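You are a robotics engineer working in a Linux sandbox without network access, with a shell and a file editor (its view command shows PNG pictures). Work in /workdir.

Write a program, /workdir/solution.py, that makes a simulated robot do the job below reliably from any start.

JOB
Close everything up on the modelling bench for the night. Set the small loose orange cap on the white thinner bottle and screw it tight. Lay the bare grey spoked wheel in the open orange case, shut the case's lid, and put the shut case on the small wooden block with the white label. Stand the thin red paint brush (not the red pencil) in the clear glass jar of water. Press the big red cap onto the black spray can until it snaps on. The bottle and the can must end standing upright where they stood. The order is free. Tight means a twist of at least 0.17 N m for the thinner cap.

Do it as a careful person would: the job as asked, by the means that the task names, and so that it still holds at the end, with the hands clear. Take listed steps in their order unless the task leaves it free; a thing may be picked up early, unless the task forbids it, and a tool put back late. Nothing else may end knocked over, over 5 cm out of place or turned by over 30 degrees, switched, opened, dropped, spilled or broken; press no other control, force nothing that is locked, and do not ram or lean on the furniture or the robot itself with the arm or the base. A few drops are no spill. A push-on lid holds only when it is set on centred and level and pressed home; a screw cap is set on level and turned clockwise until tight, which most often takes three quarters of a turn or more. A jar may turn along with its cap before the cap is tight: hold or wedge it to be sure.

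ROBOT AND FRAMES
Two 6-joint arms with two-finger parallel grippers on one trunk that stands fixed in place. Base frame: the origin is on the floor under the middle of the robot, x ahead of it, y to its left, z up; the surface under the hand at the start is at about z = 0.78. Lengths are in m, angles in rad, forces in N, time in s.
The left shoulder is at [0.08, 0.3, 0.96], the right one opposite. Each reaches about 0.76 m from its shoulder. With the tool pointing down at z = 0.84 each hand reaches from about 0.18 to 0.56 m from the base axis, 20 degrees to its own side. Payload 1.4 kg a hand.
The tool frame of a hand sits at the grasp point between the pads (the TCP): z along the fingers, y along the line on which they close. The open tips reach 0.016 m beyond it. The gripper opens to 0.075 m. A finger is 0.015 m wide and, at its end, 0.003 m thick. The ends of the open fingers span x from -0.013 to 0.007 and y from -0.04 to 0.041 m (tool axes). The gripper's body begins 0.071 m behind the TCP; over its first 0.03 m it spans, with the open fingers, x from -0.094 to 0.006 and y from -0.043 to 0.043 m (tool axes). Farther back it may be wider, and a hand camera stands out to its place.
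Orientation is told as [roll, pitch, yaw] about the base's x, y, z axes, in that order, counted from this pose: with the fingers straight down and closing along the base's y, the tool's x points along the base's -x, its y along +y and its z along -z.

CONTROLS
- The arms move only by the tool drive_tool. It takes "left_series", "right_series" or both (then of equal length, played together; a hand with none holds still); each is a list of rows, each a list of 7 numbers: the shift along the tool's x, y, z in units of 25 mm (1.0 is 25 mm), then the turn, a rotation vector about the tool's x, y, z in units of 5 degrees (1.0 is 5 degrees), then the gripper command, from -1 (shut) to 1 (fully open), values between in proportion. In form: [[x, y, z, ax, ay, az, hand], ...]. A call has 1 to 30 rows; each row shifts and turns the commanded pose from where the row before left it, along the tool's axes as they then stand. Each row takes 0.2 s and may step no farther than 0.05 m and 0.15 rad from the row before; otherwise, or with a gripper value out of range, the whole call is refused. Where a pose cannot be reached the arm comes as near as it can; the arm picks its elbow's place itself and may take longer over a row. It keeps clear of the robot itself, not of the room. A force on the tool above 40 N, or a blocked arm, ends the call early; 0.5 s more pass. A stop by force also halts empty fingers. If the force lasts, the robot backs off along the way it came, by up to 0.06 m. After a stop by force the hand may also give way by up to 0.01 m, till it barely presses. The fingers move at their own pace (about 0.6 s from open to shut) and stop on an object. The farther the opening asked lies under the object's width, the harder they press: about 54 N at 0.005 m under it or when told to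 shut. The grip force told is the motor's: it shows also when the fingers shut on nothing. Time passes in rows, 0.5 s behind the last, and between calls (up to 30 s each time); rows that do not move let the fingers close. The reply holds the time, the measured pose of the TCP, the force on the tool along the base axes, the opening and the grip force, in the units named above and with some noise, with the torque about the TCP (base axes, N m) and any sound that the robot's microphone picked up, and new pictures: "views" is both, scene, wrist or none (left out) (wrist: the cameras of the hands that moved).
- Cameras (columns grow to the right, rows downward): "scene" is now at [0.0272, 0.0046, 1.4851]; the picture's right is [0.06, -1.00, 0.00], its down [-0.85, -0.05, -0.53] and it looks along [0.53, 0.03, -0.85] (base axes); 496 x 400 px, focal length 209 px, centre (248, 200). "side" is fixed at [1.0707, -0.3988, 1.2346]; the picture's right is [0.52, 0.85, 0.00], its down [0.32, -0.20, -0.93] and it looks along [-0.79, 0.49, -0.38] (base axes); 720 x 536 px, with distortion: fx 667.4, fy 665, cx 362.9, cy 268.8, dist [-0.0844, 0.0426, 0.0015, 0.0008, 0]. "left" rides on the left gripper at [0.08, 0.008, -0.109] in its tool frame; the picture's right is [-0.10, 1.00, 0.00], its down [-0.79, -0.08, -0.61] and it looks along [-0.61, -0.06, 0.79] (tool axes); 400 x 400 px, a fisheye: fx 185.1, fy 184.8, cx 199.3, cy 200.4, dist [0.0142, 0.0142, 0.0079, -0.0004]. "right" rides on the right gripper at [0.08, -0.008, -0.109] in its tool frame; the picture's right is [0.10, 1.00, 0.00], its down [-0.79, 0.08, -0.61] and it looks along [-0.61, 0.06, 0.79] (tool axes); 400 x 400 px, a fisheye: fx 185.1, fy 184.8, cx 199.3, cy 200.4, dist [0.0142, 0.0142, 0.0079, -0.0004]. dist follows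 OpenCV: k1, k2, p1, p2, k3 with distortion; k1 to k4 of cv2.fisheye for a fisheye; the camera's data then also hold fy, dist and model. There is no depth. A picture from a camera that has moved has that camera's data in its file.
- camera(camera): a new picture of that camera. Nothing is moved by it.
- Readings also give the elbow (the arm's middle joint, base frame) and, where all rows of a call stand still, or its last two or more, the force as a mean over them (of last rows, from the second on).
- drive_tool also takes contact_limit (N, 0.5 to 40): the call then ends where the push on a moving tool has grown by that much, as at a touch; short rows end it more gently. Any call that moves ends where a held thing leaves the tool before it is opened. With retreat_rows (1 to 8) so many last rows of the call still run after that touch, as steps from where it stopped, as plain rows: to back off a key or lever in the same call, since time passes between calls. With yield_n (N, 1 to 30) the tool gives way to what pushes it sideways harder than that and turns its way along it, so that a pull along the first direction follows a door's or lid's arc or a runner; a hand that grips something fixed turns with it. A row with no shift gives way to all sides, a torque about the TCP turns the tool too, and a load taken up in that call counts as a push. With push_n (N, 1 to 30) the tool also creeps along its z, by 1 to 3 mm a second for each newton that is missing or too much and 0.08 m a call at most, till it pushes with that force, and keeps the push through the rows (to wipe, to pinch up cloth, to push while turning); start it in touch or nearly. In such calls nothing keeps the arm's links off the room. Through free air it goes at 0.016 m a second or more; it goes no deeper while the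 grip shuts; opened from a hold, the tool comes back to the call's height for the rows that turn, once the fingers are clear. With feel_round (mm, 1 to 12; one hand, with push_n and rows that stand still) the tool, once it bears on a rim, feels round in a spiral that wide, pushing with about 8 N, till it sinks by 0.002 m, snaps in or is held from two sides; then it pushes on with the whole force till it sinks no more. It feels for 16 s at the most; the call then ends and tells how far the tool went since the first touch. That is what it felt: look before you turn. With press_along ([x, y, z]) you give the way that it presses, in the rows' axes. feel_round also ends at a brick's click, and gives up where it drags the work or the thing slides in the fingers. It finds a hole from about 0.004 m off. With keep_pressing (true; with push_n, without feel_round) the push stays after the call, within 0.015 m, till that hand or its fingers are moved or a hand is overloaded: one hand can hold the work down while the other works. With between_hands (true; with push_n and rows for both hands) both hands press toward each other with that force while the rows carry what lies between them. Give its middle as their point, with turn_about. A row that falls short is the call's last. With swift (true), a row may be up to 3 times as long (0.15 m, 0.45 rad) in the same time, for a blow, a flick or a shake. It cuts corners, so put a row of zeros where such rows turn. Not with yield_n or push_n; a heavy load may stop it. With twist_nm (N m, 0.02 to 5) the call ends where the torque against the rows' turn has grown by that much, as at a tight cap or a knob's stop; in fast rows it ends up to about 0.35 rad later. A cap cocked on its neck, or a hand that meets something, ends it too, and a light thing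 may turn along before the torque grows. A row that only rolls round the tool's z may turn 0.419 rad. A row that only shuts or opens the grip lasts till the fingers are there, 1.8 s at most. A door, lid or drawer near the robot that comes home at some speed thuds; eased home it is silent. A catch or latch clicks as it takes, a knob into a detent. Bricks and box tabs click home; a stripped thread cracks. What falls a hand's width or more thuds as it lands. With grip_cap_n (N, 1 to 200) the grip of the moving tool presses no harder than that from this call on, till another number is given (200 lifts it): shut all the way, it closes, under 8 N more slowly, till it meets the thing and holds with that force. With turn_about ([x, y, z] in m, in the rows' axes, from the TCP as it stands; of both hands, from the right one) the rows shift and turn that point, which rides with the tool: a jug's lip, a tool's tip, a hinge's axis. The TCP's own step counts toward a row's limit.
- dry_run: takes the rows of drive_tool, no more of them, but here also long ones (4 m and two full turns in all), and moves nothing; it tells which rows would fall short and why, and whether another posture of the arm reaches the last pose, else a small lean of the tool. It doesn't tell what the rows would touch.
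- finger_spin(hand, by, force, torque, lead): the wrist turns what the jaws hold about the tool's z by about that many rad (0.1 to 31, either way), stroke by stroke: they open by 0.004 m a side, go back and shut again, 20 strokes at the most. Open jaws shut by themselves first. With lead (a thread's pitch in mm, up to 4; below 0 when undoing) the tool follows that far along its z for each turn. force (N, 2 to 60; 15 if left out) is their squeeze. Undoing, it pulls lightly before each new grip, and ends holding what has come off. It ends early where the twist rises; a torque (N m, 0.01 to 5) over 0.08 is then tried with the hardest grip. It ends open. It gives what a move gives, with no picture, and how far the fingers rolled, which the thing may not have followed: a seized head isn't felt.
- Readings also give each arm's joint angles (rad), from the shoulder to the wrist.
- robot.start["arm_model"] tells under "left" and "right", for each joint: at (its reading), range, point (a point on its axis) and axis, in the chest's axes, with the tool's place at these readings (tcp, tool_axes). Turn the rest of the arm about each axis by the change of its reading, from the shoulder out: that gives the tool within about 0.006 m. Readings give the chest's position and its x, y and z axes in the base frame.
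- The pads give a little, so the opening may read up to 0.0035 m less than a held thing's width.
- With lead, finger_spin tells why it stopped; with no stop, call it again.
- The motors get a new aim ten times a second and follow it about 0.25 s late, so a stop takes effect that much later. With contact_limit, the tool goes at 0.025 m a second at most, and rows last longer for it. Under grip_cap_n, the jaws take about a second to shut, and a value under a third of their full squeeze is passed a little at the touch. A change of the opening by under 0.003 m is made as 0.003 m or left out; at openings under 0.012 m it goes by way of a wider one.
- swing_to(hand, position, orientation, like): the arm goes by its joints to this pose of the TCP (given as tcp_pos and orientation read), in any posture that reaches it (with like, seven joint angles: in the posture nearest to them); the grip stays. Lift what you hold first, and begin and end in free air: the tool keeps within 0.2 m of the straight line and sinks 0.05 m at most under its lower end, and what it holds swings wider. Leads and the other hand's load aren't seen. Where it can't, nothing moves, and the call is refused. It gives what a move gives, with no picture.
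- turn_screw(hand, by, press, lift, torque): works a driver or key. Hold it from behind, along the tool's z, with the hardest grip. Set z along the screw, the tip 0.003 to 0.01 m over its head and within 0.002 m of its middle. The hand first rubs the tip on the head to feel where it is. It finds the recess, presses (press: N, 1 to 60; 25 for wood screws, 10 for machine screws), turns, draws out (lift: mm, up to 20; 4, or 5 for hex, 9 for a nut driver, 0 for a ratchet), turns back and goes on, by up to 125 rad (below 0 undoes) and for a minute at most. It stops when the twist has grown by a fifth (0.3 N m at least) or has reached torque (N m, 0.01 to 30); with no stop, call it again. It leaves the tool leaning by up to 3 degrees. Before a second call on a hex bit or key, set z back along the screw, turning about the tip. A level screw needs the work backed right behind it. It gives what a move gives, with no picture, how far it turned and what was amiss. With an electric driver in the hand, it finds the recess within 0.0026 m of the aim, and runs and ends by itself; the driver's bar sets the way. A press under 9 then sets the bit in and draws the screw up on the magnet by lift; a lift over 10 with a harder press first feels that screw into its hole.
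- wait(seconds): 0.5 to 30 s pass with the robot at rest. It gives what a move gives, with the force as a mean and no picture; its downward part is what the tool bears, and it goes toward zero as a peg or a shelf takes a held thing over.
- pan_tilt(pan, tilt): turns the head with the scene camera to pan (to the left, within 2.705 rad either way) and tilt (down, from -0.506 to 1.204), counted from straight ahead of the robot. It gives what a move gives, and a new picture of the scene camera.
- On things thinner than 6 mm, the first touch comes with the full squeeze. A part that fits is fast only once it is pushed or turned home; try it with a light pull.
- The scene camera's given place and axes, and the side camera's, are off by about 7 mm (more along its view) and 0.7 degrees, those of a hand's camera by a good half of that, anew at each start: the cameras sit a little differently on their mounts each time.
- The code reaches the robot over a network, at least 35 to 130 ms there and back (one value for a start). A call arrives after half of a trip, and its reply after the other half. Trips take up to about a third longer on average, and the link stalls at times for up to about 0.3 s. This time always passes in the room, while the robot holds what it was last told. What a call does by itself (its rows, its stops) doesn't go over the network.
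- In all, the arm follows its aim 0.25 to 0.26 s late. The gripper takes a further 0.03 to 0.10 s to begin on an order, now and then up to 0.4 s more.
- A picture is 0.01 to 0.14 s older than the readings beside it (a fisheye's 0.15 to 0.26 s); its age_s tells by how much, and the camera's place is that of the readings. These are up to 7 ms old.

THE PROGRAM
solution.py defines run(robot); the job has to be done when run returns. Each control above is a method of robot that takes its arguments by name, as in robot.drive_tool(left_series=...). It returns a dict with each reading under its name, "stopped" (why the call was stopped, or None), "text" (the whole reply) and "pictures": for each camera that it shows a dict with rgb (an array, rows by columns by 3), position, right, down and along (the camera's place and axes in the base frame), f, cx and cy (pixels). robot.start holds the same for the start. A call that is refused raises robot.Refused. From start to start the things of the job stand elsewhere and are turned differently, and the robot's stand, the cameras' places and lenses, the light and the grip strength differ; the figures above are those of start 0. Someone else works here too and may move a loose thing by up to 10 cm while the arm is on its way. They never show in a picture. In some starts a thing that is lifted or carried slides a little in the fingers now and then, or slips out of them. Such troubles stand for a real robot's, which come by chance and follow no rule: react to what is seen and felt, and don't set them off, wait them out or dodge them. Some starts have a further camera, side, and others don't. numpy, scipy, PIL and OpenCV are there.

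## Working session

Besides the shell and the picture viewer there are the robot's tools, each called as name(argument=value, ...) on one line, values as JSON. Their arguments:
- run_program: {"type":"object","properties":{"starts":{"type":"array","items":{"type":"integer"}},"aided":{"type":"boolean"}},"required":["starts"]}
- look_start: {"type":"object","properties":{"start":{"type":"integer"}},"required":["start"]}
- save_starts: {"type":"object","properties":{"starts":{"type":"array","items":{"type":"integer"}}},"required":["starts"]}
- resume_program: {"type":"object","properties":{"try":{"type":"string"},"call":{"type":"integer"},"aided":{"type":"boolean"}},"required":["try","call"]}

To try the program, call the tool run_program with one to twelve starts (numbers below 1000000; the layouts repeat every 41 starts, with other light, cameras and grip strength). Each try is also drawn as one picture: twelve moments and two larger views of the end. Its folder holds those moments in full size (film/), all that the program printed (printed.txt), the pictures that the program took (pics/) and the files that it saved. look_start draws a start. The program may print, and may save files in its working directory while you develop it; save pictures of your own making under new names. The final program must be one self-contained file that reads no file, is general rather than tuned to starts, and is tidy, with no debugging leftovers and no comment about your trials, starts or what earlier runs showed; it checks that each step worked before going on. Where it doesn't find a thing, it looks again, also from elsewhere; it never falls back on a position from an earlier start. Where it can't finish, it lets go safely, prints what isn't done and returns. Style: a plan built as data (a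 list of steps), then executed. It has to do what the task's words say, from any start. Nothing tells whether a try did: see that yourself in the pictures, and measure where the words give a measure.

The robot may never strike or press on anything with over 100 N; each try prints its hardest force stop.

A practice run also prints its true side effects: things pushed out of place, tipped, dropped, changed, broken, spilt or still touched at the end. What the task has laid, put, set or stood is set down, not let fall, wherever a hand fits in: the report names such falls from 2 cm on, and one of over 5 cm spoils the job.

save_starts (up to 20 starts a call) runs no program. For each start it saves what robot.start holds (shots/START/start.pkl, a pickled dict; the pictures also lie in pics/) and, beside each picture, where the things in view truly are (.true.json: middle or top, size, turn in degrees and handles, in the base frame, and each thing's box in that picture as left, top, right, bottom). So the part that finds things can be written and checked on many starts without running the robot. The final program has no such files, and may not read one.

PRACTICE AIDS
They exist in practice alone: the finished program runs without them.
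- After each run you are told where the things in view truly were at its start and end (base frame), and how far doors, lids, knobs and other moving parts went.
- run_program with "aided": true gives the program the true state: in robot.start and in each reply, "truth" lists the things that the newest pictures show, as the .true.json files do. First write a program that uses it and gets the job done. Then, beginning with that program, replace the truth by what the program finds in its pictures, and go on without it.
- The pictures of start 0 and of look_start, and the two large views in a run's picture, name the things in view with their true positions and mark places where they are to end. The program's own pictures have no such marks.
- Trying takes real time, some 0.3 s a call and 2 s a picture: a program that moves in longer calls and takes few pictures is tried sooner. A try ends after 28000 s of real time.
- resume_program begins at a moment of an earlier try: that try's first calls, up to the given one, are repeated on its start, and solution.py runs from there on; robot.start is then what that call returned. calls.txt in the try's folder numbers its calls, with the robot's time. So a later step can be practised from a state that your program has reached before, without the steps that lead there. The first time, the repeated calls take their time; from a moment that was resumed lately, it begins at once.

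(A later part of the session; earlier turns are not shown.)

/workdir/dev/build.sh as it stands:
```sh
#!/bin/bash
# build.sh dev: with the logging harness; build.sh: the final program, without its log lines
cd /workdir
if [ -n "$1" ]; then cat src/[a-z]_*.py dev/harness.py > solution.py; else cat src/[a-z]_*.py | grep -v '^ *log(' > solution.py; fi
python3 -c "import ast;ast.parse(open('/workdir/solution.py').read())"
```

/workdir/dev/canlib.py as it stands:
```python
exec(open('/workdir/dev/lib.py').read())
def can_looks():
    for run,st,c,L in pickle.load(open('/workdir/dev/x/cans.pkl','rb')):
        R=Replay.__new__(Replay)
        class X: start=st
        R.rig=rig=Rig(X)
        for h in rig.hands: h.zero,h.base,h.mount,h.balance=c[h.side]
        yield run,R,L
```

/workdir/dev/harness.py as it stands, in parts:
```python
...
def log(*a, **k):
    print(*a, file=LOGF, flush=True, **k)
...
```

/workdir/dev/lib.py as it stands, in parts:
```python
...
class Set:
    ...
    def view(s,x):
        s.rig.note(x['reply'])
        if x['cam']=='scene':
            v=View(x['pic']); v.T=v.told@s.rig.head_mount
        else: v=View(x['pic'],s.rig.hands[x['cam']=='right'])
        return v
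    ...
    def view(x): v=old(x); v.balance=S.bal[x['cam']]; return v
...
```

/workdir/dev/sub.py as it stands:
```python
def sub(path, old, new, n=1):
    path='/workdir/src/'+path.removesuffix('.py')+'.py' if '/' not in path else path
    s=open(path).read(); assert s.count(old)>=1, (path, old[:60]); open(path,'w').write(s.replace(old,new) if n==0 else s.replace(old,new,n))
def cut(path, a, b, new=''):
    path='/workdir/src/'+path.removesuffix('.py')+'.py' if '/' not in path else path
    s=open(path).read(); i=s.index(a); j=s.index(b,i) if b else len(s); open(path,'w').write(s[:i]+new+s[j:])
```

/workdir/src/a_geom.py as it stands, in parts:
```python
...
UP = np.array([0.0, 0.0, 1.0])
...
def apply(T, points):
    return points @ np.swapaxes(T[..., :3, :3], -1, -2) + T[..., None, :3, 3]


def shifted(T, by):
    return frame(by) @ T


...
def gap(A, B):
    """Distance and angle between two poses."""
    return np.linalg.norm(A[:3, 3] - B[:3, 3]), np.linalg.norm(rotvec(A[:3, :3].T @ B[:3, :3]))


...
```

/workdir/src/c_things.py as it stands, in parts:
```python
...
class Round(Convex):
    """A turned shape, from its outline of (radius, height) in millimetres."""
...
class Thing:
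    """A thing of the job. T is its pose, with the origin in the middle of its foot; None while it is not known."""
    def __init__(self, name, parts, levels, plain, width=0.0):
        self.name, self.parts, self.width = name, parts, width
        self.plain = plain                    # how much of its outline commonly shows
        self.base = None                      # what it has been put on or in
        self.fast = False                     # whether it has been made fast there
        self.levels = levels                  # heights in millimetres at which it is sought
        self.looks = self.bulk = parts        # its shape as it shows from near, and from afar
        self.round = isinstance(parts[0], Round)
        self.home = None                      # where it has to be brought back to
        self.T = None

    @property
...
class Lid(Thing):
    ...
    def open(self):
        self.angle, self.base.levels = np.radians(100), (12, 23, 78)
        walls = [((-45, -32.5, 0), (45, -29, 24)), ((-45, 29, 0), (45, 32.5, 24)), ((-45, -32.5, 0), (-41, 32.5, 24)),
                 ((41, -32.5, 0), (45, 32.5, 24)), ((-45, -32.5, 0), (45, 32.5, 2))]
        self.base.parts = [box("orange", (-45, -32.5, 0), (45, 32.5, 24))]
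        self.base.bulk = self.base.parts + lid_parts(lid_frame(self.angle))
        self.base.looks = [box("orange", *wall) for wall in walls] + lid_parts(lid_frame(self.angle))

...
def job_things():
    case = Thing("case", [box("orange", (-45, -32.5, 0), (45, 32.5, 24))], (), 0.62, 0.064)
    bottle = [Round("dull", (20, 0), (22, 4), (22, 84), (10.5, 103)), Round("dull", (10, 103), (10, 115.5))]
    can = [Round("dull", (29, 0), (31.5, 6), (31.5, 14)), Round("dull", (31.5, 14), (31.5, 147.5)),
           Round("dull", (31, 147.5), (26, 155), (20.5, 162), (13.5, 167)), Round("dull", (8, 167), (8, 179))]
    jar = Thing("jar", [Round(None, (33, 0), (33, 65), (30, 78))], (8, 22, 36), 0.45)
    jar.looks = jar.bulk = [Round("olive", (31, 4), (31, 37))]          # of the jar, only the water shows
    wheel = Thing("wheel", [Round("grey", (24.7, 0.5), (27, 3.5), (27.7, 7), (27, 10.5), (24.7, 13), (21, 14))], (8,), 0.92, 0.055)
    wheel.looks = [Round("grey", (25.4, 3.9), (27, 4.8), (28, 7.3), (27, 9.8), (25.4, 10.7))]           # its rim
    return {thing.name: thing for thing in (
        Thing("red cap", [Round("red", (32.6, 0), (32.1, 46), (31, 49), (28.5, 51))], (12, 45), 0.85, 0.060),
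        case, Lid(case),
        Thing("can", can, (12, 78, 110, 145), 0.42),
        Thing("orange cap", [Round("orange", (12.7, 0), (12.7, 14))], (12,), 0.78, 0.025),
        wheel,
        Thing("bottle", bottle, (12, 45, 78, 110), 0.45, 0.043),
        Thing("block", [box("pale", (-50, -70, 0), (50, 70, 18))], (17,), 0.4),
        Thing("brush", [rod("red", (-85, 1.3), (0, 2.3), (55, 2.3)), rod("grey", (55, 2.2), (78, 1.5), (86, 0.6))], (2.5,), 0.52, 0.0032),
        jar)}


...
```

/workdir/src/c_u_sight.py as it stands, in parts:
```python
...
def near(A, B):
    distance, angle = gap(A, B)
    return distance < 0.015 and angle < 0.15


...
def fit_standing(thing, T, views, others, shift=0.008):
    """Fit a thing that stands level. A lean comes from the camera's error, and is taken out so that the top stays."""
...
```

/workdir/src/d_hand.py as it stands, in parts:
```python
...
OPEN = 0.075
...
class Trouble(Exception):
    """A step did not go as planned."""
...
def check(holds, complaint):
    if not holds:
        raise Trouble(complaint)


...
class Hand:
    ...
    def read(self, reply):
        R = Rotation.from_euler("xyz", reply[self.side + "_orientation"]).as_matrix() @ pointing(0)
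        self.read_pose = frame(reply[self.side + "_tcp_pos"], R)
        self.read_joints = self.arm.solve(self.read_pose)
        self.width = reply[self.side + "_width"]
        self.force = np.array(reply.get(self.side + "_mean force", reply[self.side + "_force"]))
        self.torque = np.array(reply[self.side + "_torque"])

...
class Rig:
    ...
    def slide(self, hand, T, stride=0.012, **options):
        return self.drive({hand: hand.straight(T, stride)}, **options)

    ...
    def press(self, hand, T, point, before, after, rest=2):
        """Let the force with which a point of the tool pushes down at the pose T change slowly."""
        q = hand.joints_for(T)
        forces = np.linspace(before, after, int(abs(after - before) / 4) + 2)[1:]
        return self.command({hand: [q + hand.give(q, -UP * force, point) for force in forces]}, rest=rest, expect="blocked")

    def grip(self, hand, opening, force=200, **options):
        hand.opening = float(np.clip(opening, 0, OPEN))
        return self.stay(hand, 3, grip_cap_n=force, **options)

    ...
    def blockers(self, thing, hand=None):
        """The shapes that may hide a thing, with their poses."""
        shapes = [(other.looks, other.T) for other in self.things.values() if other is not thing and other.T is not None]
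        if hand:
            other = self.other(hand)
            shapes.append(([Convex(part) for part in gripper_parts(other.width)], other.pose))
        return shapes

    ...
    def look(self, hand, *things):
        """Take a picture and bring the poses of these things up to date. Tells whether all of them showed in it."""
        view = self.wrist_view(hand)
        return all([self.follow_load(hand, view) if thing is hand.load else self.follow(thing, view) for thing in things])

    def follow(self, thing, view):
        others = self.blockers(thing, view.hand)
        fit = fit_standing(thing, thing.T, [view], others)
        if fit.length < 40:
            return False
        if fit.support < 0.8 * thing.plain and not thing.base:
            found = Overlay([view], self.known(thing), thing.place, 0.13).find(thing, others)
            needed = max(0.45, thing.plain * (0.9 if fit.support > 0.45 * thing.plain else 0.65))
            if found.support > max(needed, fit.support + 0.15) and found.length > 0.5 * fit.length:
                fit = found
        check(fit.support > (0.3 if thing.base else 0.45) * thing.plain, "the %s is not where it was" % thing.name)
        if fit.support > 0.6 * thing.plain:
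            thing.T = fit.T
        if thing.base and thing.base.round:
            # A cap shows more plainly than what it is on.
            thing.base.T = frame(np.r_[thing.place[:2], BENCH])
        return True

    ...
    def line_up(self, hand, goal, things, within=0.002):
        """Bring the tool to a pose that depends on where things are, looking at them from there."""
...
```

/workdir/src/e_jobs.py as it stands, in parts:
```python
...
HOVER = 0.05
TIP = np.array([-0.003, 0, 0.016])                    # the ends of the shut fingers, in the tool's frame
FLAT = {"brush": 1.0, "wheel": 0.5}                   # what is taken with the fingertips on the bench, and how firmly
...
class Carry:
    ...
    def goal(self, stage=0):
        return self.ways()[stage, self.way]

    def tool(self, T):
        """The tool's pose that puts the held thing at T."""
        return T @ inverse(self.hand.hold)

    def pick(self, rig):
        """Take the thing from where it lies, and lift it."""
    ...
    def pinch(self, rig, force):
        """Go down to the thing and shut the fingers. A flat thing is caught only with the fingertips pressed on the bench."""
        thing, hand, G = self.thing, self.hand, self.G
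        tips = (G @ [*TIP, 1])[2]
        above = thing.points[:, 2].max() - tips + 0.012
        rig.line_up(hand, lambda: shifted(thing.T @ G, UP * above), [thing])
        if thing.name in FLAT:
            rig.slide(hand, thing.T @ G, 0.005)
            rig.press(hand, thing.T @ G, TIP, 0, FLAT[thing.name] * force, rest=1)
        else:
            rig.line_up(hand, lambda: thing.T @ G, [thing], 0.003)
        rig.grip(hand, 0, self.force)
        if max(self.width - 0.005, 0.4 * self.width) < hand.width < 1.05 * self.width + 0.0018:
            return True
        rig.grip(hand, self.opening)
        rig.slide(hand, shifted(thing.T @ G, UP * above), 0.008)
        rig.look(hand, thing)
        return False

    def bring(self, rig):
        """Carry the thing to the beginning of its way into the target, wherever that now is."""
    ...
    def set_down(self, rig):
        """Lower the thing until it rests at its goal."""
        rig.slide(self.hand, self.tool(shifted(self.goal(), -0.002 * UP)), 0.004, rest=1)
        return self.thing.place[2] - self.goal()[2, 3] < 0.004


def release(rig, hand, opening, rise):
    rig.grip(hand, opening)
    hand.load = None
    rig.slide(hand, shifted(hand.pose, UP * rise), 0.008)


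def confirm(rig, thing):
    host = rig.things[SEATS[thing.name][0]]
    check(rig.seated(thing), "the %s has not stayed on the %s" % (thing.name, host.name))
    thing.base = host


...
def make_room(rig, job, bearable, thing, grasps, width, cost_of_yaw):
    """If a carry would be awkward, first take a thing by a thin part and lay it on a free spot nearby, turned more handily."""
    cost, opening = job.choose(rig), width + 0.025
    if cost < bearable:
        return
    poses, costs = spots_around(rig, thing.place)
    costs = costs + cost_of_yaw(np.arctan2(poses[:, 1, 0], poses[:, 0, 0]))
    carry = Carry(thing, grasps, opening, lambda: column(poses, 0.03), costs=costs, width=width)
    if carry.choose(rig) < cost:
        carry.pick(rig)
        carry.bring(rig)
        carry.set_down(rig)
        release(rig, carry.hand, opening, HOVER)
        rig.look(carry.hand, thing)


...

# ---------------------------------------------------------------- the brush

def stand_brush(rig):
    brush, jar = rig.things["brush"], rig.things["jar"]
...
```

View /workdir/view/a.png

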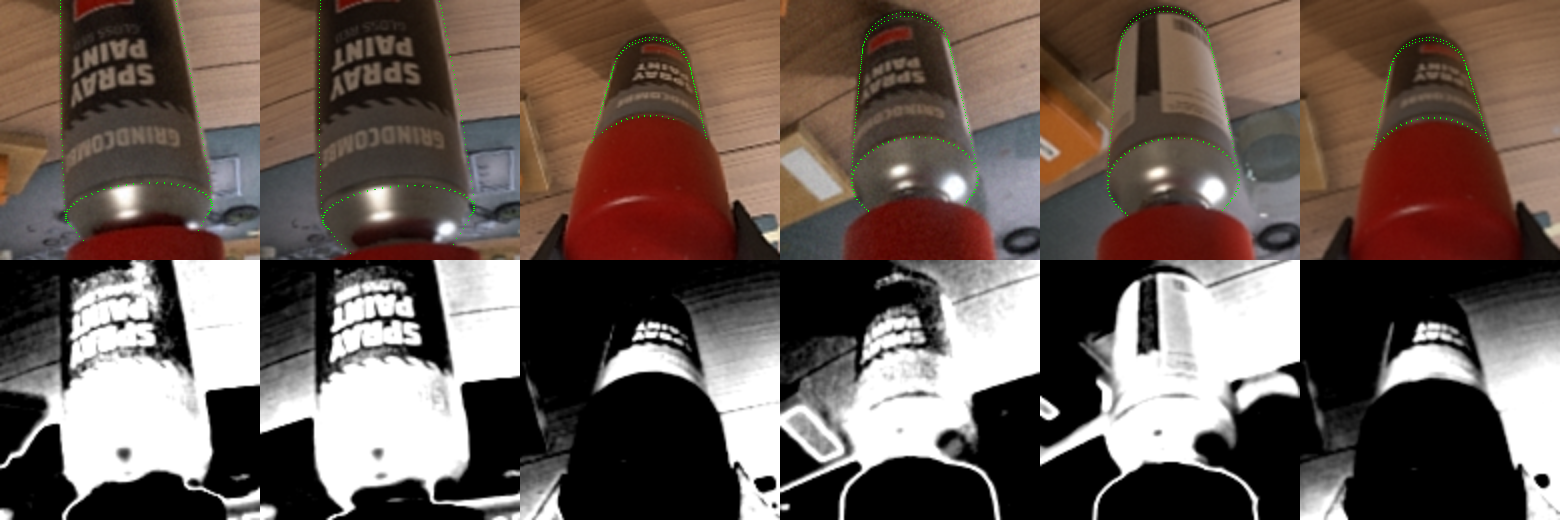

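```bash
cd /workdir && cat dev/sub.py && python3 - <<'E'
exec(open('/workdir/dev/sub.py').read())
sub('c_things','''        self.home = None                      # where it has to be brought back to
''','''        self.home = None                      # where it has to be brought back to
        self.faint = False                    # whether one picture of it is too vague to better what many have told
''')
sub('c_things','''    can = [Round("dull", (29, 0), (31.5, 6), (31.5, 14)), Round("dull", (31.5, 14), (31.5, 147.5)),
           Round("dull", (31, 147.5), (26, 155), (20.5, 162), (13.5, 167)), Round("dull", (8, 167), (8, 179))]
''','''    can = Thing("can", [Round("dull", (29, 0), (31.5, 6), (31.5, 14)), Round("dull", (31.5, 14), (31.5, 147.5)),
                        Round("dull", (31, 147.5), (26, 155), (20.5, 162), (13.5, 167)), Round("dull", (8, 167), (8, 179))],
                (12, 78, 110, 145), 0.42)
    can.faint = True
''')
sub('c_things','''        Thing("can", can, (12, 78, 110, 145), 0.42),
''','''        can,
''')
sub('d_hand','''        if fit.support > 0.6 * thing.plain:
''','''        if fit.support > 0.6 * thing.plain and not (thing.faint and near(fit.T, thing.T)):
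''')
cut('e_jobs','''    carry.pick(rig)
    carry.bring(rig)
    hand = carry.hand
    for _ in range(3):
        for height in (0.037, 0.02):''','''

# ---------------------------------------------------------------- the brush''','''    stood = can.T
    carry.pick(rig)
    carry.bring(rig)
    hand = carry.hand
    for height, things in ((0.037, [cap, can]), (0.02, [cap])):
        check(near(stood, can.T), "the can has been moved")
        rig.line_up(hand, lambda: carry.tool(shifted(carry.goal(), UP * height)), things)
    carry.set_down(rig)
    T, middle, force = carry.tool(carry.goal()), apply(hand.hold, np.array([[0, 0, 0.03]]))[0], 0
    try:
        while "snap" not in rig.heard and force < 22:
            rig.press(hand, T, middle, force, force + 4)
            force += 4
        rig.press(hand, T, middle, force, 0)
    finally:
        if "snap" in rig.heard:
            hand.load, cap.base, cap.fast = None, can, True
    if not cap.fast:
        rig.slide(hand, shifted(T, UP * HOVER), 0.005)
        raise Trouble("the red cap does not snap on")
    release(rig, hand, OPEN, 0.045)
    rig.look(hand, cap)
    confirm(rig, cap)
''')
sub('e_jobs','''        if thing.name in FLAT:
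            rig.slide(hand, thing.T @ G, 0.005)
            rig.press(hand, thing.T @ G, TIP, 0, FLAT[thing.name] * force, rest=1)
        else:
            rig.line_up(hand, lambda: thing.T @ G, [thing], 0.003)
        rig.grip(hand, 0, self.force)
        if max(self.width - 0.005, 0.4 * self.width) < hand.width < 1.05 * self.width + 0.0018:
            return True
        rig.grip(hand, self.opening)
''','''        rig.slide(hand, thing.T @ G, 0.006, rest=1)
        if gap(hand.pose, thing.T @ G)[0] < 0.012:                 # or else a finger stands on the thing
            if thing.name in FLAT:
                rig.press(hand, thing.T @ G, TIP, 0, FLAT[thing.name] * force, rest=1)
            else:
                rig.line_up(hand, lambda: thing.T @ G, [thing], 0.003)
            rig.grip(hand, 0, self.force)
            if max(self.width - 0.005, 0.4 * self.width) < hand.width < 1.05 * self.width + 0.0018:
                return True
            rig.grip(hand, self.opening)
''')
E
sed -n '/^def cap_can/,/^def stand_brush/p' src/e_jobs.py
cat > dev/t73.py <<'E'
exec(open('/workdir/dev/canlib.py').read())
D=[]
for run,R,L in can_looks():
    for i,l in enumerate(L[:4]):
        v=R.view(l); th=R.rig.things['can']
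        if i==0: a=th.T
        f=fit_standing(th,a,[v],R.rig.blockers(th,v.hand)); d=gap(a,f.T)[0]*1e3; D.append(d)
        if d>6: print(run,i,'%.1f %.2f'%(d,f.support))
print(np.percentile(D,[50,90,99,100]))
E
timeout 500 python3 dev/t73.py
```

```text
def sub(path, old, new, n=1):
    path='/workdir/src/'+path.removesuffix('.py')+'.py' if '/' not in path else path
    s=open(path).read(); assert s.count(old)>=1, (path, old[:60]); open(path,'w').write(s.replace(old,new) if n==0 else s.replace(old,new,n))
def cut(path, a, b, new=''):
    path='/workdir/src/'+path.removesuffix('.py')+'.py' if '/' not in path else path
    s=open(path).read(); i=s.index(a); j=s.index(b,i) if b else len(s); open(path,'w').write(s[:i]+new+s[j:])
def cap_can(rig):
    cap, can = rig.things["red cap"], rig.things["can"]
    carry = Carry(cap, [(grasp((0, 0, 0.033), tilt, 0.008), abs(tilt - 35) / 60) for tilt in (5, 10, 15, 25, 35, 45, 55)], OPEN,
                  lambda: column(turned(frame(can.place + UP * 0.148), AROUND), 0.05), can, force=20)
    stood = can.T
    carry.pick(rig)
    carry.bring(rig)
    hand = carry.hand
    for height, things in ((0.037, [cap, can]), (0.02, [cap])):
        check(near(stood, can.T), "the can has been moved")
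        rig.line_up(hand, lambda: carry.tool(shifted(carry.goal(), UP * height)), things)
    carry.set_down(rig)
    T, middle, force = carry.tool(carry.goal()), apply(hand.hold, np.array([[0, 0, 0.03]]))[0], 0
    try:
        while "snap" not in rig.heard and force < 22:
            rig.press(hand, T, middle, force, force + 4)
            force += 4
        rig.press(hand, T, middle, force, 0)
    finally:
        if "snap" in rig.heard:
            hand.load, cap.base, cap.fast = None, can, True
    if not cap.fast:
        rig.slide(hand, shifted(T, UP * HOVER), 0.005)
        raise Trouble("the red cap does not snap on")
    release(rig, hand, OPEN, 0.045)
    rig.look(hand, cap)
    confirm(rig, cap)


# ---------------------------------------------------------------- the brush

def stand_brush(rig):
025_start42 2 6.8 0.28
031_start83 2 6.7 0.27
[1.69 2.71 5.41 6.76]
```

```bash
cd /workdir && python3 - <<'E'
exec(open('/workdir/dev/sub.py').read())
sub('e_jobs','''        if gap(hand.pose, thing.T @ G)[0] < 0.012: ''','''        log('   down gap %s %.0f' % (thing.name, gap(hand.pose, thing.T @ G)[0] * 1e3))
        if gap(hand.pose, thing.T @ G)[0] < 0.012: ''')
E
dev/build.sh dev
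```

```text
(no output)
```

run_program(starts=[83,90,91,92,93,94,95,96,98,99,100,102], aided=true)

```text
start 83: the program ran to its end; ended at 560 s after 294 calls; force stops 0; side effects: none; picture: runs/032_start83/film.png
truly, at the start (base frame, m): thinner bottle middle [0.428, -0.154, 0.838], turned 20.0 degrees; grey spoked wheel middle [0.315, -0.261, 0.787], turned -151.0 degrees; parts case top [0.306, -0.106, 0.782], turned -145.0 degrees; parts case lid middle [0.33, -0.14, 0.839], turned to 100.0 degrees (shut 0.0, open 115.0); orange parts case middle [0.306, -0.106, 0.792], turned -145.0 degrees; wooden display base middle [0.408, 0.062, 0.789], turned -13.0 degrees; red paint brush middle [0.288, 0.19, 0.783], turned 107.0 degrees; rinsing jar middle [0.542, 0.153, 0.819], turned 3.0 degrees; spray can middle [0.391, 0.251, 0.869], turned -120.0 degrees; lid middle [0.5, 0.26, 0.806], turned -90.0 degrees; thinner cap middle [0.46, -0.22, 0.787], turned -90.0 degrees; timer dial middle [0.575, -0.335, 0.828], turned to 0.0 degrees (shut 0.0, open 355.0); kitchen timer middle [0.575, -0.335, 0.797], turned -90.0 degrees; narrow sprue middle [0.698, 0.257, 0.787], turned -90.0 degrees; black computer mouse middle [0.63, -0.219, 0.801], turned -87.0 degrees; steel parts dish middle [0.595, -0.455, 0.801], turned -90.0 degrees
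truly, at the end (base frame, m): thinner bottle middle [0.428, -0.161, 0.838], turned 12.0 degrees; grey spoked wheel middle [0.407, 0.064, 0.805], turned -75.0 degrees; parts case top [0.408, 0.062, 0.798], turned 166.0 degrees; parts case lid middle [0.408, 0.063, 0.822], turned to 0.0 degrees (shut 0.0, open 115.0); orange parts case middle [0.408, 0.062, 0.808], turned 166.0 degrees; wooden display base middle [0.408, 0.062, 0.789], turned -13.0 degrees; red paint brush middle [0.563, 0.155, 0.853], turned -179.0 degrees; rinsing jar middle [0.542, 0.153, 0.819], turned 4.0 degrees; spray can middle [0.391, 0.251, 0.869], turned -120.0 degrees; instruction sheet middle [0.36, -0.62, 0.78], its own corners [[0.267, -0.775, 0.78], [0.474, -0.76, 0.78], [0.453, -0.465, 0.78], [0.246, -0.48, 0.781]], 100% lying open; lid middle [0.391, 0.251, 0.953], turned -60.0 degrees; tweezer leg middle [0.537, -0.659, 0.784], turned to -0.0 degrees (shut 0.0, open 6.0); wooden stirrer middle [0.557, 0.605, 0.781], turned -88.0 degrees; steel tweezers middle [0.543, -0.667, 0.784], turned -90.0 degrees; yellow paint brush middle [0.592, 0.591, 0.782], turned -96.0 degrees; pencil middle [0.6, -0.575, 0.784], turned -2.0 degrees
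truly, parts that move: parts case lid turns from 0 (shut) to 115 (open) degrees: 100 at the start, -0 to 100 on the way, 0 at the end; timer dial turns from 0 (shut) to 355 (open) degrees: 0 at the start, 0 to 0 on the way, 0 at the end; lamp head turns from -25 (shut) to 45 (open) degrees: 0 at the start, 0 to 0 on the way, 0 at the end; right mouse button turns from 0 (shut) to 2 (open) degrees: -0 at the start, -0 to -0 on the way, -0 at the end; left mouse button turns from 0 (shut) to 2 (open) degrees: -0 at the start, -0 to -0 on the way, -0 at the end; tweezer leg turns from 0 (shut) to 6 (open) degrees: -0 at the start, -0 to -0 on the way, -0 at the end; scroll wheel turns from 0 (shut) to 360 (open) degrees: 0 at the start, 0 to 0 on the way, 0 at the end
Trouble in the step to lay the wheel in the case: the wheel is not where it was

start 90: the program ran to its end; ended at 571 s after 297 calls; force stops 0; side effects: none; picture: runs/032_start90/film.png
truly, at the start (base frame, m): thinner bottle middle [0.501, -0.206, 0.838], turned -52.0 degrees; grey spoked wheel middle [0.325, -0.286, 0.787], turned 89.0 degrees; parts case top [0.391, -0.168, 0.782], turned 125.0 degrees; parts case lid middle [0.357, -0.192, 0.839], turned to 100.0 degrees (shut 0.0, open 115.0); orange parts case middle [0.391, -0.168, 0.792], turned 125.0 degrees; wooden display base middle [0.584, -0.083, 0.79], turned -4.0 degrees; red paint brush middle [0.325, 0.127, 0.783], turned -49.0 degrees; rinsing jar middle [0.711, 0.107, 0.822], turned -29.0 degrees; spray can middle [0.538, 0.123, 0.869], turned -15.0 degrees; thinner cap middle [0.51, -0.27, 0.787], turned -90.0 degrees; lid middle [0.55, 0.21, 0.806], turned -90.0 degrees; timer dial middle [0.625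, -0.385, 0.828], turned to 0.0 degrees (shut 0.0, open 355.0); kitchen timer middle [0.625, -0.385, 0.797], turned -90.0 degrees; black computer mouse middle [0.68, -0.269, 0.801], turned -87.0 degrees; right mouse button middle [0.706, -0.285, 0.81], turned to -0.0 degrees (shut 0.0, open 2.0); left mouse button middle [0.703, -0.25, 0.81], turned to -0.0 degrees (shut 0.0, open 2.0)
truly, at the end (base frame, m): thinner bottle middle [0.498, -0.208, 0.838], turned -54.0 degrees; grey spoked wheel middle [0.589, -0.082, 0.808], turned -74.0 degrees; parts case top [0.59, -0.083, 0.801], turned -153.0 degrees; parts case lid middle [0.588, -0.082, 0.824], turned to -0.0 degrees (shut 0.0, open 115.0); orange parts case middle [0.589, -0.083, 0.811], turned -153.0 degrees; wooden display base middle [0.584, -0.083, 0.79], turned -4.0 degrees; red paint brush middle [0.694, 0.095, 0.856], turned 34.0 degrees; rinsing jar middle [0.711, 0.107, 0.822], turned -29.0 degrees; spray can middle [0.537, 0.123, 0.869], turned -15.0 degrees; instruction sheet middle [0.41, -0.67, 0.78], its own corners [[0.317, -0.825, 0.78], [0.524, -0.81, 0.78], [0.503, -0.515, 0.78], [0.296, -0.53, 0.781]], 100% lying open; tweezer leg middle [0.587, -0.709, 0.784], turned to -0.0 degrees (shut 0.0, open 6.0); wooden stirrer middle [0.607, 0.555, 0.781], turned -88.0 degrees
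truly, parts that move: parts case lid turns from 0 (shut) to 115 (open) degrees: 100 at the start, -0 to 100 on the way, -0 at the end; timer dial turns from 0 (shut) to 355 (open) degrees: 0 at the start, 0 to 0 on the way, 0 at the end; right mouse button turns from 0 (shut) to 2 (open) degrees: -0 at the start, -0 to -0 on the way, -0 at the end; left mouse button turns from 0 (shut) to 2 (open) degrees: -0 at the start, -0 to -0 on the way, -0 at the end; tweezer leg turns from 0 (shut) to 6 (open) degrees: -0 at the start, -0 to -0 on the way, -0 at the end; scroll wheel turns from 0 (shut) to 360 (open) degrees: 0 at the start, 0 to 0 on the way, 0 at the end; lamp head turns from -25 (shut) to 45 (open) degrees: 0 at the start, 0 to 0 on the way, 0 at the end
Trouble in the step to stand the brush in the jar: the brush is not where it was

start 91: the program ran to its end; ended at 462 s after 257 calls; force stops 0; side effects: none; picture: runs/032_start91/film.png
truly, at the start (base frame, m): thinner bottle middle [0.381, -0.037, 0.838], turned -145.0 degrees; grey spoked wheel middle [0.309, -0.213, 0.787], turned -18.0 degrees; parts case top [0.3, 0.059, 0.782], turned 70.0 degrees; parts case lid middle [0.261, 0.073, 0.839], turned to 100.0 degrees (shut 0.0, open 115.0); orange parts case middle [0.3, 0.059, 0.792], turned 70.0 degrees; wooden display base middle [0.518, 0.029, 0.79], turned -32.0 degrees; red paint brush middle [0.343, 0.238, 0.783], turned -137.0 degrees; rinsing jar middle [0.61, 0.2, 0.822], turned -90.0 degrees; spray can middle [0.475, 0.17, 0.869], turned -90.0 degrees; lid middle [0.5, 0.26, 0.806], turned -90.0 degrees; thinner cap middle [0.46, -0.22, 0.787], turned -90.0 degrees; timer dial middle [0.575, -0.335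, 0.828], turned to 0.0 degrees (shut 0.0, open 355.0); kitchen timer middle [0.575, -0.335, 0.797], turned -90.0 degrees; black computer mouse middle [0.63, -0.219, 0.801], turned -87.0 degrees; steel parts dish middle [0.595, -0.455, 0.801], turned -90.0 degrees; right mouse button middle [0.656, -0.235, 0.81], turned to -0.0 degrees (shut 0.0, open 2.0)
truly, at the end (base frame, m): thinner bottle middle [0.381, -0.04, 0.838], turned -146.0 degrees; grey spoked wheel middle [0.521, 0.028, 0.807], turned 22.0 degrees; parts case top [0.52, 0.029, 0.8], turned 149.0 degrees; parts case lid middle [0.52, 0.031, 0.823], turned to -0.0 degrees (shut 0.0, open 115.0); orange parts case middle [0.52, 0.029, 0.81], turned 149.0 degrees; wooden display base middle [0.518, 0.029, 0.79], turned -32.0 degrees; red paint brush middle [0.629, 0.192, 0.856], turned 150.0 degrees; rinsing jar middle [0.61, 0.2, 0.822], turned -90.0 degrees; spray can middle [0.475, 0.171, 0.869], turned -90.0 degrees; instruction sheet middle [0.36, -0.62, 0.78], its own corners [[0.267, -0.775, 0.78], [0.474, -0.76, 0.78], [0.453, -0.465, 0.78], [0.246, -0.48, 0.781]], 100% lying open; tweezer leg middle [0.537, -0.659, 0.784], turned to -0.0 degrees (shut 0.0, open 6.0); steel tweezers middle [0.543, -0.667, 0.784], turned -90.0 degrees; wooden stirrer middle [0.557, 0.605, 0.781], turned -88.0 degrees; pencil middle [0.6, -0.575, 0.784], turned -2.0 degrees; steel parts dish middle [0.595, -0.455, 0.801], turned -90.0 degrees; yellow paint brush middle [0.592, 0.591, 0.782], turned -96.0 degrees
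truly, parts that move: parts case lid turns from 0 (shut) to 115 (open) degrees: 100 at the start, -0 to 100 on the way, -0 at the end; timer dial turns from 0 (shut) to 355 (open) degrees: 0 at the start, 0 to 0 on the way, 0 at the end; right mouse button turns from 0 (shut) to 2 (open) degrees: -0 at the start, -0 to -0 on the way, -0 at the end; left mouse button turns from 0 (shut) to 2 (open) degrees: -0 at the start, -0 to -0 on the way, -0 at the end; tweezer leg turns from 0 (shut) to 6 (open) degrees: -0 at the start, -0 to -0 on the way, -0 at the end; scroll wheel turns from 0 (shut) to 360 (open) degrees: 0 at the start, 0 to 0 on the way, 0 at the end; lamp head turns from -25 (shut) to 45 (open) degrees: 0 at the start, 0 to 0 on the way, 0 at the end

start 92: the program ran to its end; ended at 457 s after 248 calls; force stops 0; side effects: none; picture: runs/032_start92/film.png
truly, at the start (base frame, m): thinner bottle middle [0.4, -0.107, 0.838], turned -92.0 degrees; grey spoked wheel middle [0.308, -0.244, 0.787], turned 56.0 degrees; parts case top [0.323, 0.08, 0.782], turned -46.0 degrees; parts case lid middle [0.353, 0.109, 0.839], turned to 100.0 degrees (shut 0.0, open 115.0); orange parts case middle [0.323, 0.08, 0.792], turned -46.0 degrees; wooden display base middle [0.538, -0.081, 0.79], turned 177.0 degrees; red paint brush middle [0.368, 0.207, 0.783], turned -166.0 degrees; rinsing jar middle [0.644, 0.074, 0.822], turned 63.0 degrees; spray can middle [0.476, 0.102, 0.869], turned -97.0 degrees; thinner cap middle [0.46, -0.27, 0.787], turned -90.0 degrees; lid middle [0.5, 0.21, 0.806], turned -90.0 degrees; timer dial middle [0.575, -0.385, 0.828], turned to 0.0 degrees (shut 0.0, open 355.0); kitchen timer middle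 [0.575, -0.385, 0.797], turned -90.0 degrees; black computer mouse middle [0.63, -0.269, 0.801], turned -87.0 degrees; right mouse button middle [0.656, -0.285, 0.81], turned to -0.0 degrees (shut 0.0, open 2.0); left mouse button middle [0.653, -0.25, 0.81], turned to -0.0 degrees (shut 0.0, open 2.0)
truly, at the end (base frame, m): thinner bottle middle [0.402, -0.107, 0.838], turned -95.0 degrees; grey spoked wheel middle [0.537, -0.077, 0.808], turned -95.0 degrees; parts case top [0.538, -0.078, 0.8], turned 166.0 degrees; parts case lid middle [0.538, -0.077, 0.824], turned to -0.0 degrees (shut 0.0, open 115.0); orange parts case middle [0.538, -0.078, 0.81], turned 166.0 degrees; wooden display base middle [0.538, -0.081, 0.79], turned 177.0 degrees; red paint brush middle [0.661, 0.061, 0.856], turned 133.0 degrees; rinsing jar middle [0.644, 0.074, 0.822], turned 63.0 degrees; spray can middle [0.476, 0.102, 0.869], turned -97.0 degrees; instruction sheet middle [0.36, -0.67, 0.78], its own corners [[0.267, -0.825, 0.78], [0.474, -0.81, 0.78], [0.453, -0.515, 0.78], [0.246, -0.53, 0.781]], 100% lying open; wooden stirrer middle [0.557, 0.555, 0.781], turned -88.0 degrees; tweezer leg middle [0.537, -0.709, 0.784], turned to -0.0 degrees (shut 0.0, open 6.0); yellow paint brush middle [0.592, 0.541, 0.782], turned -96.0 degrees; pencil middle [0.6, -0.625, 0.784], turned -2.0 degrees; steel parts dish middle [0.595, -0.505, 0.801], turned -90.0 degrees; timer dial middle [0.575, -0.385, 0.828], turned to 0.0 degrees (shut 0.0, open 355.0)
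truly, parts that move: parts case lid turns from 0 (shut) to 115 (open) degrees: 100 at the start, -0 to 100 on the way, -0 at the end; timer dial turns from 0 (shut) to 355 (open) degrees: 0 at the start, 0 to 0 on the way, 0 at the end; right mouse button turns from 0 (shut) to 2 (open) degrees: -0 at the start, -0 to -0 on the way, -0 at the end; left mouse button turns from 0 (shut) to 2 (open) degrees: -0 at the start, -0 to -0 on the way, -0 at the end; tweezer leg turns from 0 (shut) to 6 (open) degrees: -0 at the start, -0 to -0 on the way, -0 at the end; scroll wheel turns from 0 (shut) to 360 (open) degrees: 0 at the start, 0 to 0 on the way, 0 at the end; lamp head turns from -25 (shut) to 45 (open) degrees: 0 at the start, 0 to 0 on the way, 0 at the end

start 93: the program ran to its end; ended at 535 s after 270 calls; force stops 0; side effects: none; picture: runs/032_start93/film.png
truly, at the start (base frame, m): thinner bottle middle [0.484, -0.182, 0.838], turned 63.0 degrees; grey spoked wheel middle [0.382, -0.335, 0.787], turned -165.0 degrees; parts case top [0.321, -0.084, 0.782], turned -175.0 degrees; parts case lid middle [0.324, -0.125, 0.839], turned to 100.0 degrees (shut 0.0, open 115.0); orange parts case middle [0.321, -0.084, 0.792], turned -175.0 degrees; wooden display base middle [0.525, -0.04, 0.789], turned 0.0 degrees; red paint brush middle [0.351, 0.192, 0.783], turned -83.0 degrees; rinsing jar middle [0.651, 0.115, 0.822], turned 99.0 degrees; spray can middle [0.417, 0.045, 0.869], turned 180.0 degrees; thinner cap middle [0.46, -0.27, 0.787], turned -90.0 degrees; lid middle [0.5, 0.21, 0.806], turned -90.0 degrees; timer dial middle [0.575, -0.385, 0.828], turned to 0.0 degrees (shut 0.0, open 355.0); kitchen timer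 middle [0.575, -0.385, 0.797], turned -90.0 degrees; black computer mouse middle [0.63, -0.269, 0.801], turned -87.0 degrees; right mouse button middle [0.656, -0.285, 0.81], turned to -0.0 degrees (shut 0.0, open 2.0); left mouse button middle [0.653, -0.25, 0.81], turned to -0.0 degrees (shut 0.0, open 2.0)
truly, at the end (base frame, m): thinner bottle middle [0.485, -0.186, 0.838], turned 60.0 degrees; grey spoked wheel middle [0.525, -0.046, 0.806], turned -66.0 degrees; parts case top [0.525, -0.045, 0.799], turned 178.0 degrees; parts case lid middle [0.525, -0.044, 0.822], turned to -0.0 degrees (shut 0.0, open 115.0); orange parts case middle [0.525, -0.045, 0.809], turned 178.0 degrees; wooden display base middle [0.525, -0.04, 0.789], turned 0.0 degrees; red paint brush middle [0.669, 0.104, 0.856], turned 160.0 degrees; rinsing jar middle [0.651, 0.115, 0.822], turned 99.0 degrees; spray can middle [0.417, 0.045, 0.869], turned 180.0 degrees; instruction sheet middle [0.36, -0.67, 0.78], its own corners [[0.267, -0.825, 0.78], [0.474, -0.81, 0.78], [0.453, -0.515, 0.78], [0.246, -0.53, 0.781]], 100% lying open; wooden stirrer middle [0.557, 0.555, 0.781], turned -88.0 degrees; tweezer leg middle [0.537, -0.709, 0.784], turned to -0.0 degrees (shut 0.0, open 6.0); steel parts dish middle [0.595, -0.505, 0.801], turned -90.0 degrees; timer dial middle [0.575, -0.385, 0.828], turned to 0.0 degrees (shut 0.0, open 355.0); yellow paint brush middle [0.592, 0.541, 0.782], turned -96.0 degrees; pencil middle [0.6, -0.625, 0.784], turned -2.0 degrees
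truly, parts that move: parts case lid turns from 0 (shut) to 115 (open) degrees: 100 at the start, -0 to 100 on the way, -0 at the end; timer dial turns from 0 (shut) to 355 (open) degrees: 0 at the start, 0 to 0 on the way, 0 at the end; right mouse button turns from 0 (shut) to 2 (open) degrees: -0 at the start, -0 to -0 on the way, -0 at the end; left mouse button turns from 0 (shut) to 2 (open) degrees: -0 at the start, -0 to -0 on the way, -0 at the end; scroll wheel turns from 0 (shut) to 360 (open) degrees: 0 at the start, 0 to 0 on the way, 0 at the end; tweezer leg turns from 0 (shut) to 6 (open) degrees: -0 at the start, -0 to -0 on the way, -0 at the end; lamp head turns from -25 (shut) to 45 (open) degrees: 0 at the start, 0 to 0 on the way, 0 at the end
Trouble in the step to lay the wheel in the case: no free way for the right arm

start 94: the program ran to its end; ended at 497 s after 274 calls; force stops 0; side effects: none; picture: runs/032_start94/film.png
truly, at the start (base frame, m): thinner bottle middle [0.461, -0.115, 0.838], turned -147.0 degrees; grey spoked wheel middle [0.347, -0.099, 0.787], turned -158.0 degrees; parts case top [0.324, -0.005, 0.782], turned 164.0 degrees; parts case lid middle [0.313, -0.045, 0.839], turned to 100.0 degrees (shut 0.0, open 115.0); orange parts case middle [0.324, -0.005, 0.792], turned 164.0 degrees; wooden display base middle [0.517, 0.03, 0.79], turned -47.0 degrees; red paint brush middle [0.301, 0.303, 0.783], turned 114.0 degrees; rinsing jar middle [0.61, 0.2, 0.822], turned -90.0 degrees; spray can middle [0.402, 0.221, 0.869], turned -88.0 degrees; lid middle [0.5, 0.26, 0.806], turned -90.0 degrees; thinner cap middle [0.46, -0.22, 0.787], turned -90.0 degrees; timer dial middle [0.575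, -0.335, 0.828], turned to 0.0 degrees (shut 0.0, open 355.0); kitchen timer middle [0.575, -0.335, 0.797], turned -90.0 degrees; narrow sprue middle [0.698, 0.257, 0.787], turned -90.0 degrees; black computer mouse middle [0.63, -0.219, 0.801], turned -87.0 degrees; steel parts dish middle [0.595, -0.455, 0.801], turned -90.0 degrees
truly, at the end (base frame, m): thinner bottle middle [0.465, -0.117, 0.838], turned -150.0 degrees; grey spoked wheel middle [0.524, 0.026, 0.807], turned -45.0 degrees; parts case top [0.524, 0.025, 0.8], turned 133.0 degrees; parts case lid middle [0.524, 0.026, 0.823], turned to -0.0 degrees (shut 0.0, open 115.0); orange parts case middle [0.524, 0.025, 0.81], turned 133.0 degrees; wooden display base middle [0.517, 0.03, 0.79], turned -47.0 degrees; red paint brush middle [0.627, 0.188, 0.856], turned 150.0 degrees; rinsing jar middle [0.61, 0.2, 0.822], turned -90.0 degrees; spray can middle [0.408, 0.22, 0.869], turned -88.0 degrees; instruction sheet middle [0.36, -0.62, 0.78], its own corners [[0.267, -0.775, 0.78], [0.474, -0.76, 0.78], [0.453, -0.465, 0.78], [0.246, -0.48, 0.781]], 100% lying open; tweezer leg middle [0.537, -0.659, 0.784], turned to -0.0 degrees (shut 0.0, open 6.0); wooden stirrer middle [0.557, 0.605, 0.781], turned -88.0 degrees; lid middle [0.408, 0.22, 0.953], turned -10.0 degrees; yellow paint brush middle [0.592, 0.591, 0.782], turned -96.0 degrees; pencil middle [0.6, -0.575, 0.784], turned -2.0 degrees; steel parts dish middle [0.595, -0.455, 0.801], turned -90.0 degrees
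truly, parts that move: parts case lid turns from 0 (shut) to 115 (open) degrees: 100 at the start, -0 to 100 on the way, -0 at the end; timer dial turns from 0 (shut) to 355 (open) degrees: 0 at the start, 0 to 0 on the way, 0 at the end; lamp head turns from -25 (shut) to 45 (open) degrees: 0 at the start, 0 to 0 on the way, 0 at the end; right mouse button turns from 0 (shut) to 2 (open) degrees: -0 at the start, -0 to -0 on the way, -0 at the end; left mouse button turns from 0 (shut) to 2 (open) degrees: -0 at the start, -0 to -0 on the way, -0 at the end; tweezer leg turns from 0 (shut) to 6 (open) degrees: -0 at the start, -0 to -0 on the way, -0 at the end; scroll wheel turns from 0 (shut) to 360 (open) degrees: 0 at the start, 0 to 0 on the way, 0 at the end

start 95: the program ran to its end; ended at 496 s after 280 calls; force stops 0; side effects: none; picture: runs/032_start95/film.png
truly, at the start (base frame, m): thinner bottle middle [0.488, -0.141, 0.838], turned 71.0 degrees; grey spoked wheel middle [0.324, -0.153, 0.787], turned 112.0 degrees; parts case top [0.335, 0.004, 0.782], turned 5.0 degrees; parts case lid middle [0.332, 0.045, 0.839], turned to 100.0 degrees (shut 0.0, open 115.0); orange parts case middle [0.335, 0.004, 0.792], turned 5.0 degrees; wooden display base middle [0.525, 0.01, 0.789], turned 0.0 degrees; red paint brush middle [0.318, 0.203, 0.783], turned -63.0 degrees; rinsing jar middle [0.669, 0.151, 0.822], turned 23.0 degrees; spray can middle [0.459, 0.136, 0.869], turned -164.0 degrees; lid middle [0.5, 0.26, 0.806], turned -90.0 degrees; thinner cap middle [0.46, -0.22, 0.787], turned -90.0 degrees; timer dial middle [0.575, -0.335, 0.828], turned to 0.0 degrees (shut 0.0, open 355.0); kitchen timer middle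 [0.575, -0.335, 0.797], turned -90.0 degrees; black computer mouse middle [0.63, -0.219, 0.801], turned -87.0 degrees; steel parts dish middle [0.595, -0.455, 0.801], turned -90.0 degrees; left mouse button middle [0.653, -0.2, 0.81], turned to -0.0 degrees (shut 0.0, open 2.0)
truly, at the end (base frame, m): thinner bottle middle [0.491, -0.145, 0.838], turned 67.0 degrees; grey spoked wheel middle [0.527, 0.013, 0.805], turned 83.0 degrees; parts case top [0.527, 0.011, 0.798], turned 2.0 degrees; parts case lid middle [0.527, 0.009, 0.822], turned to -0.0 degrees (shut 0.0, open 115.0); orange parts case middle [0.527, 0.011, 0.808], turned 2.0 degrees; wooden display base middle [0.525, 0.01, 0.789], turned 0.0 degrees; red paint brush middle [0.689, 0.159, 0.856], turned -152.0 degrees; rinsing jar middle [0.669, 0.151, 0.822], turned 23.0 degrees; spray can middle [0.458, 0.137, 0.869], turned -164.0 degrees; instruction sheet middle [0.36, -0.62, 0.78], its own corners [[0.267, -0.775, 0.78], [0.474, -0.76, 0.78], [0.453, -0.465, 0.78], [0.246, -0.48, 0.781]], 100% lying open; tweezer leg middle [0.537, -0.659, 0.784], turned to -0.0 degrees (shut 0.0, open 6.0); steel tweezers middle [0.543, -0.667, 0.784], turned -90.0 degrees; wooden stirrer middle [0.557, 0.605, 0.781], turned -88.0 degrees; yellow paint brush middle [0.592, 0.591, 0.782], turned -96.0 degrees; pencil middle [0.6, -0.575, 0.784], turned -2.0 degrees; steel parts dish middle [0.595, -0.455, 0.801], turned -90.0 degrees
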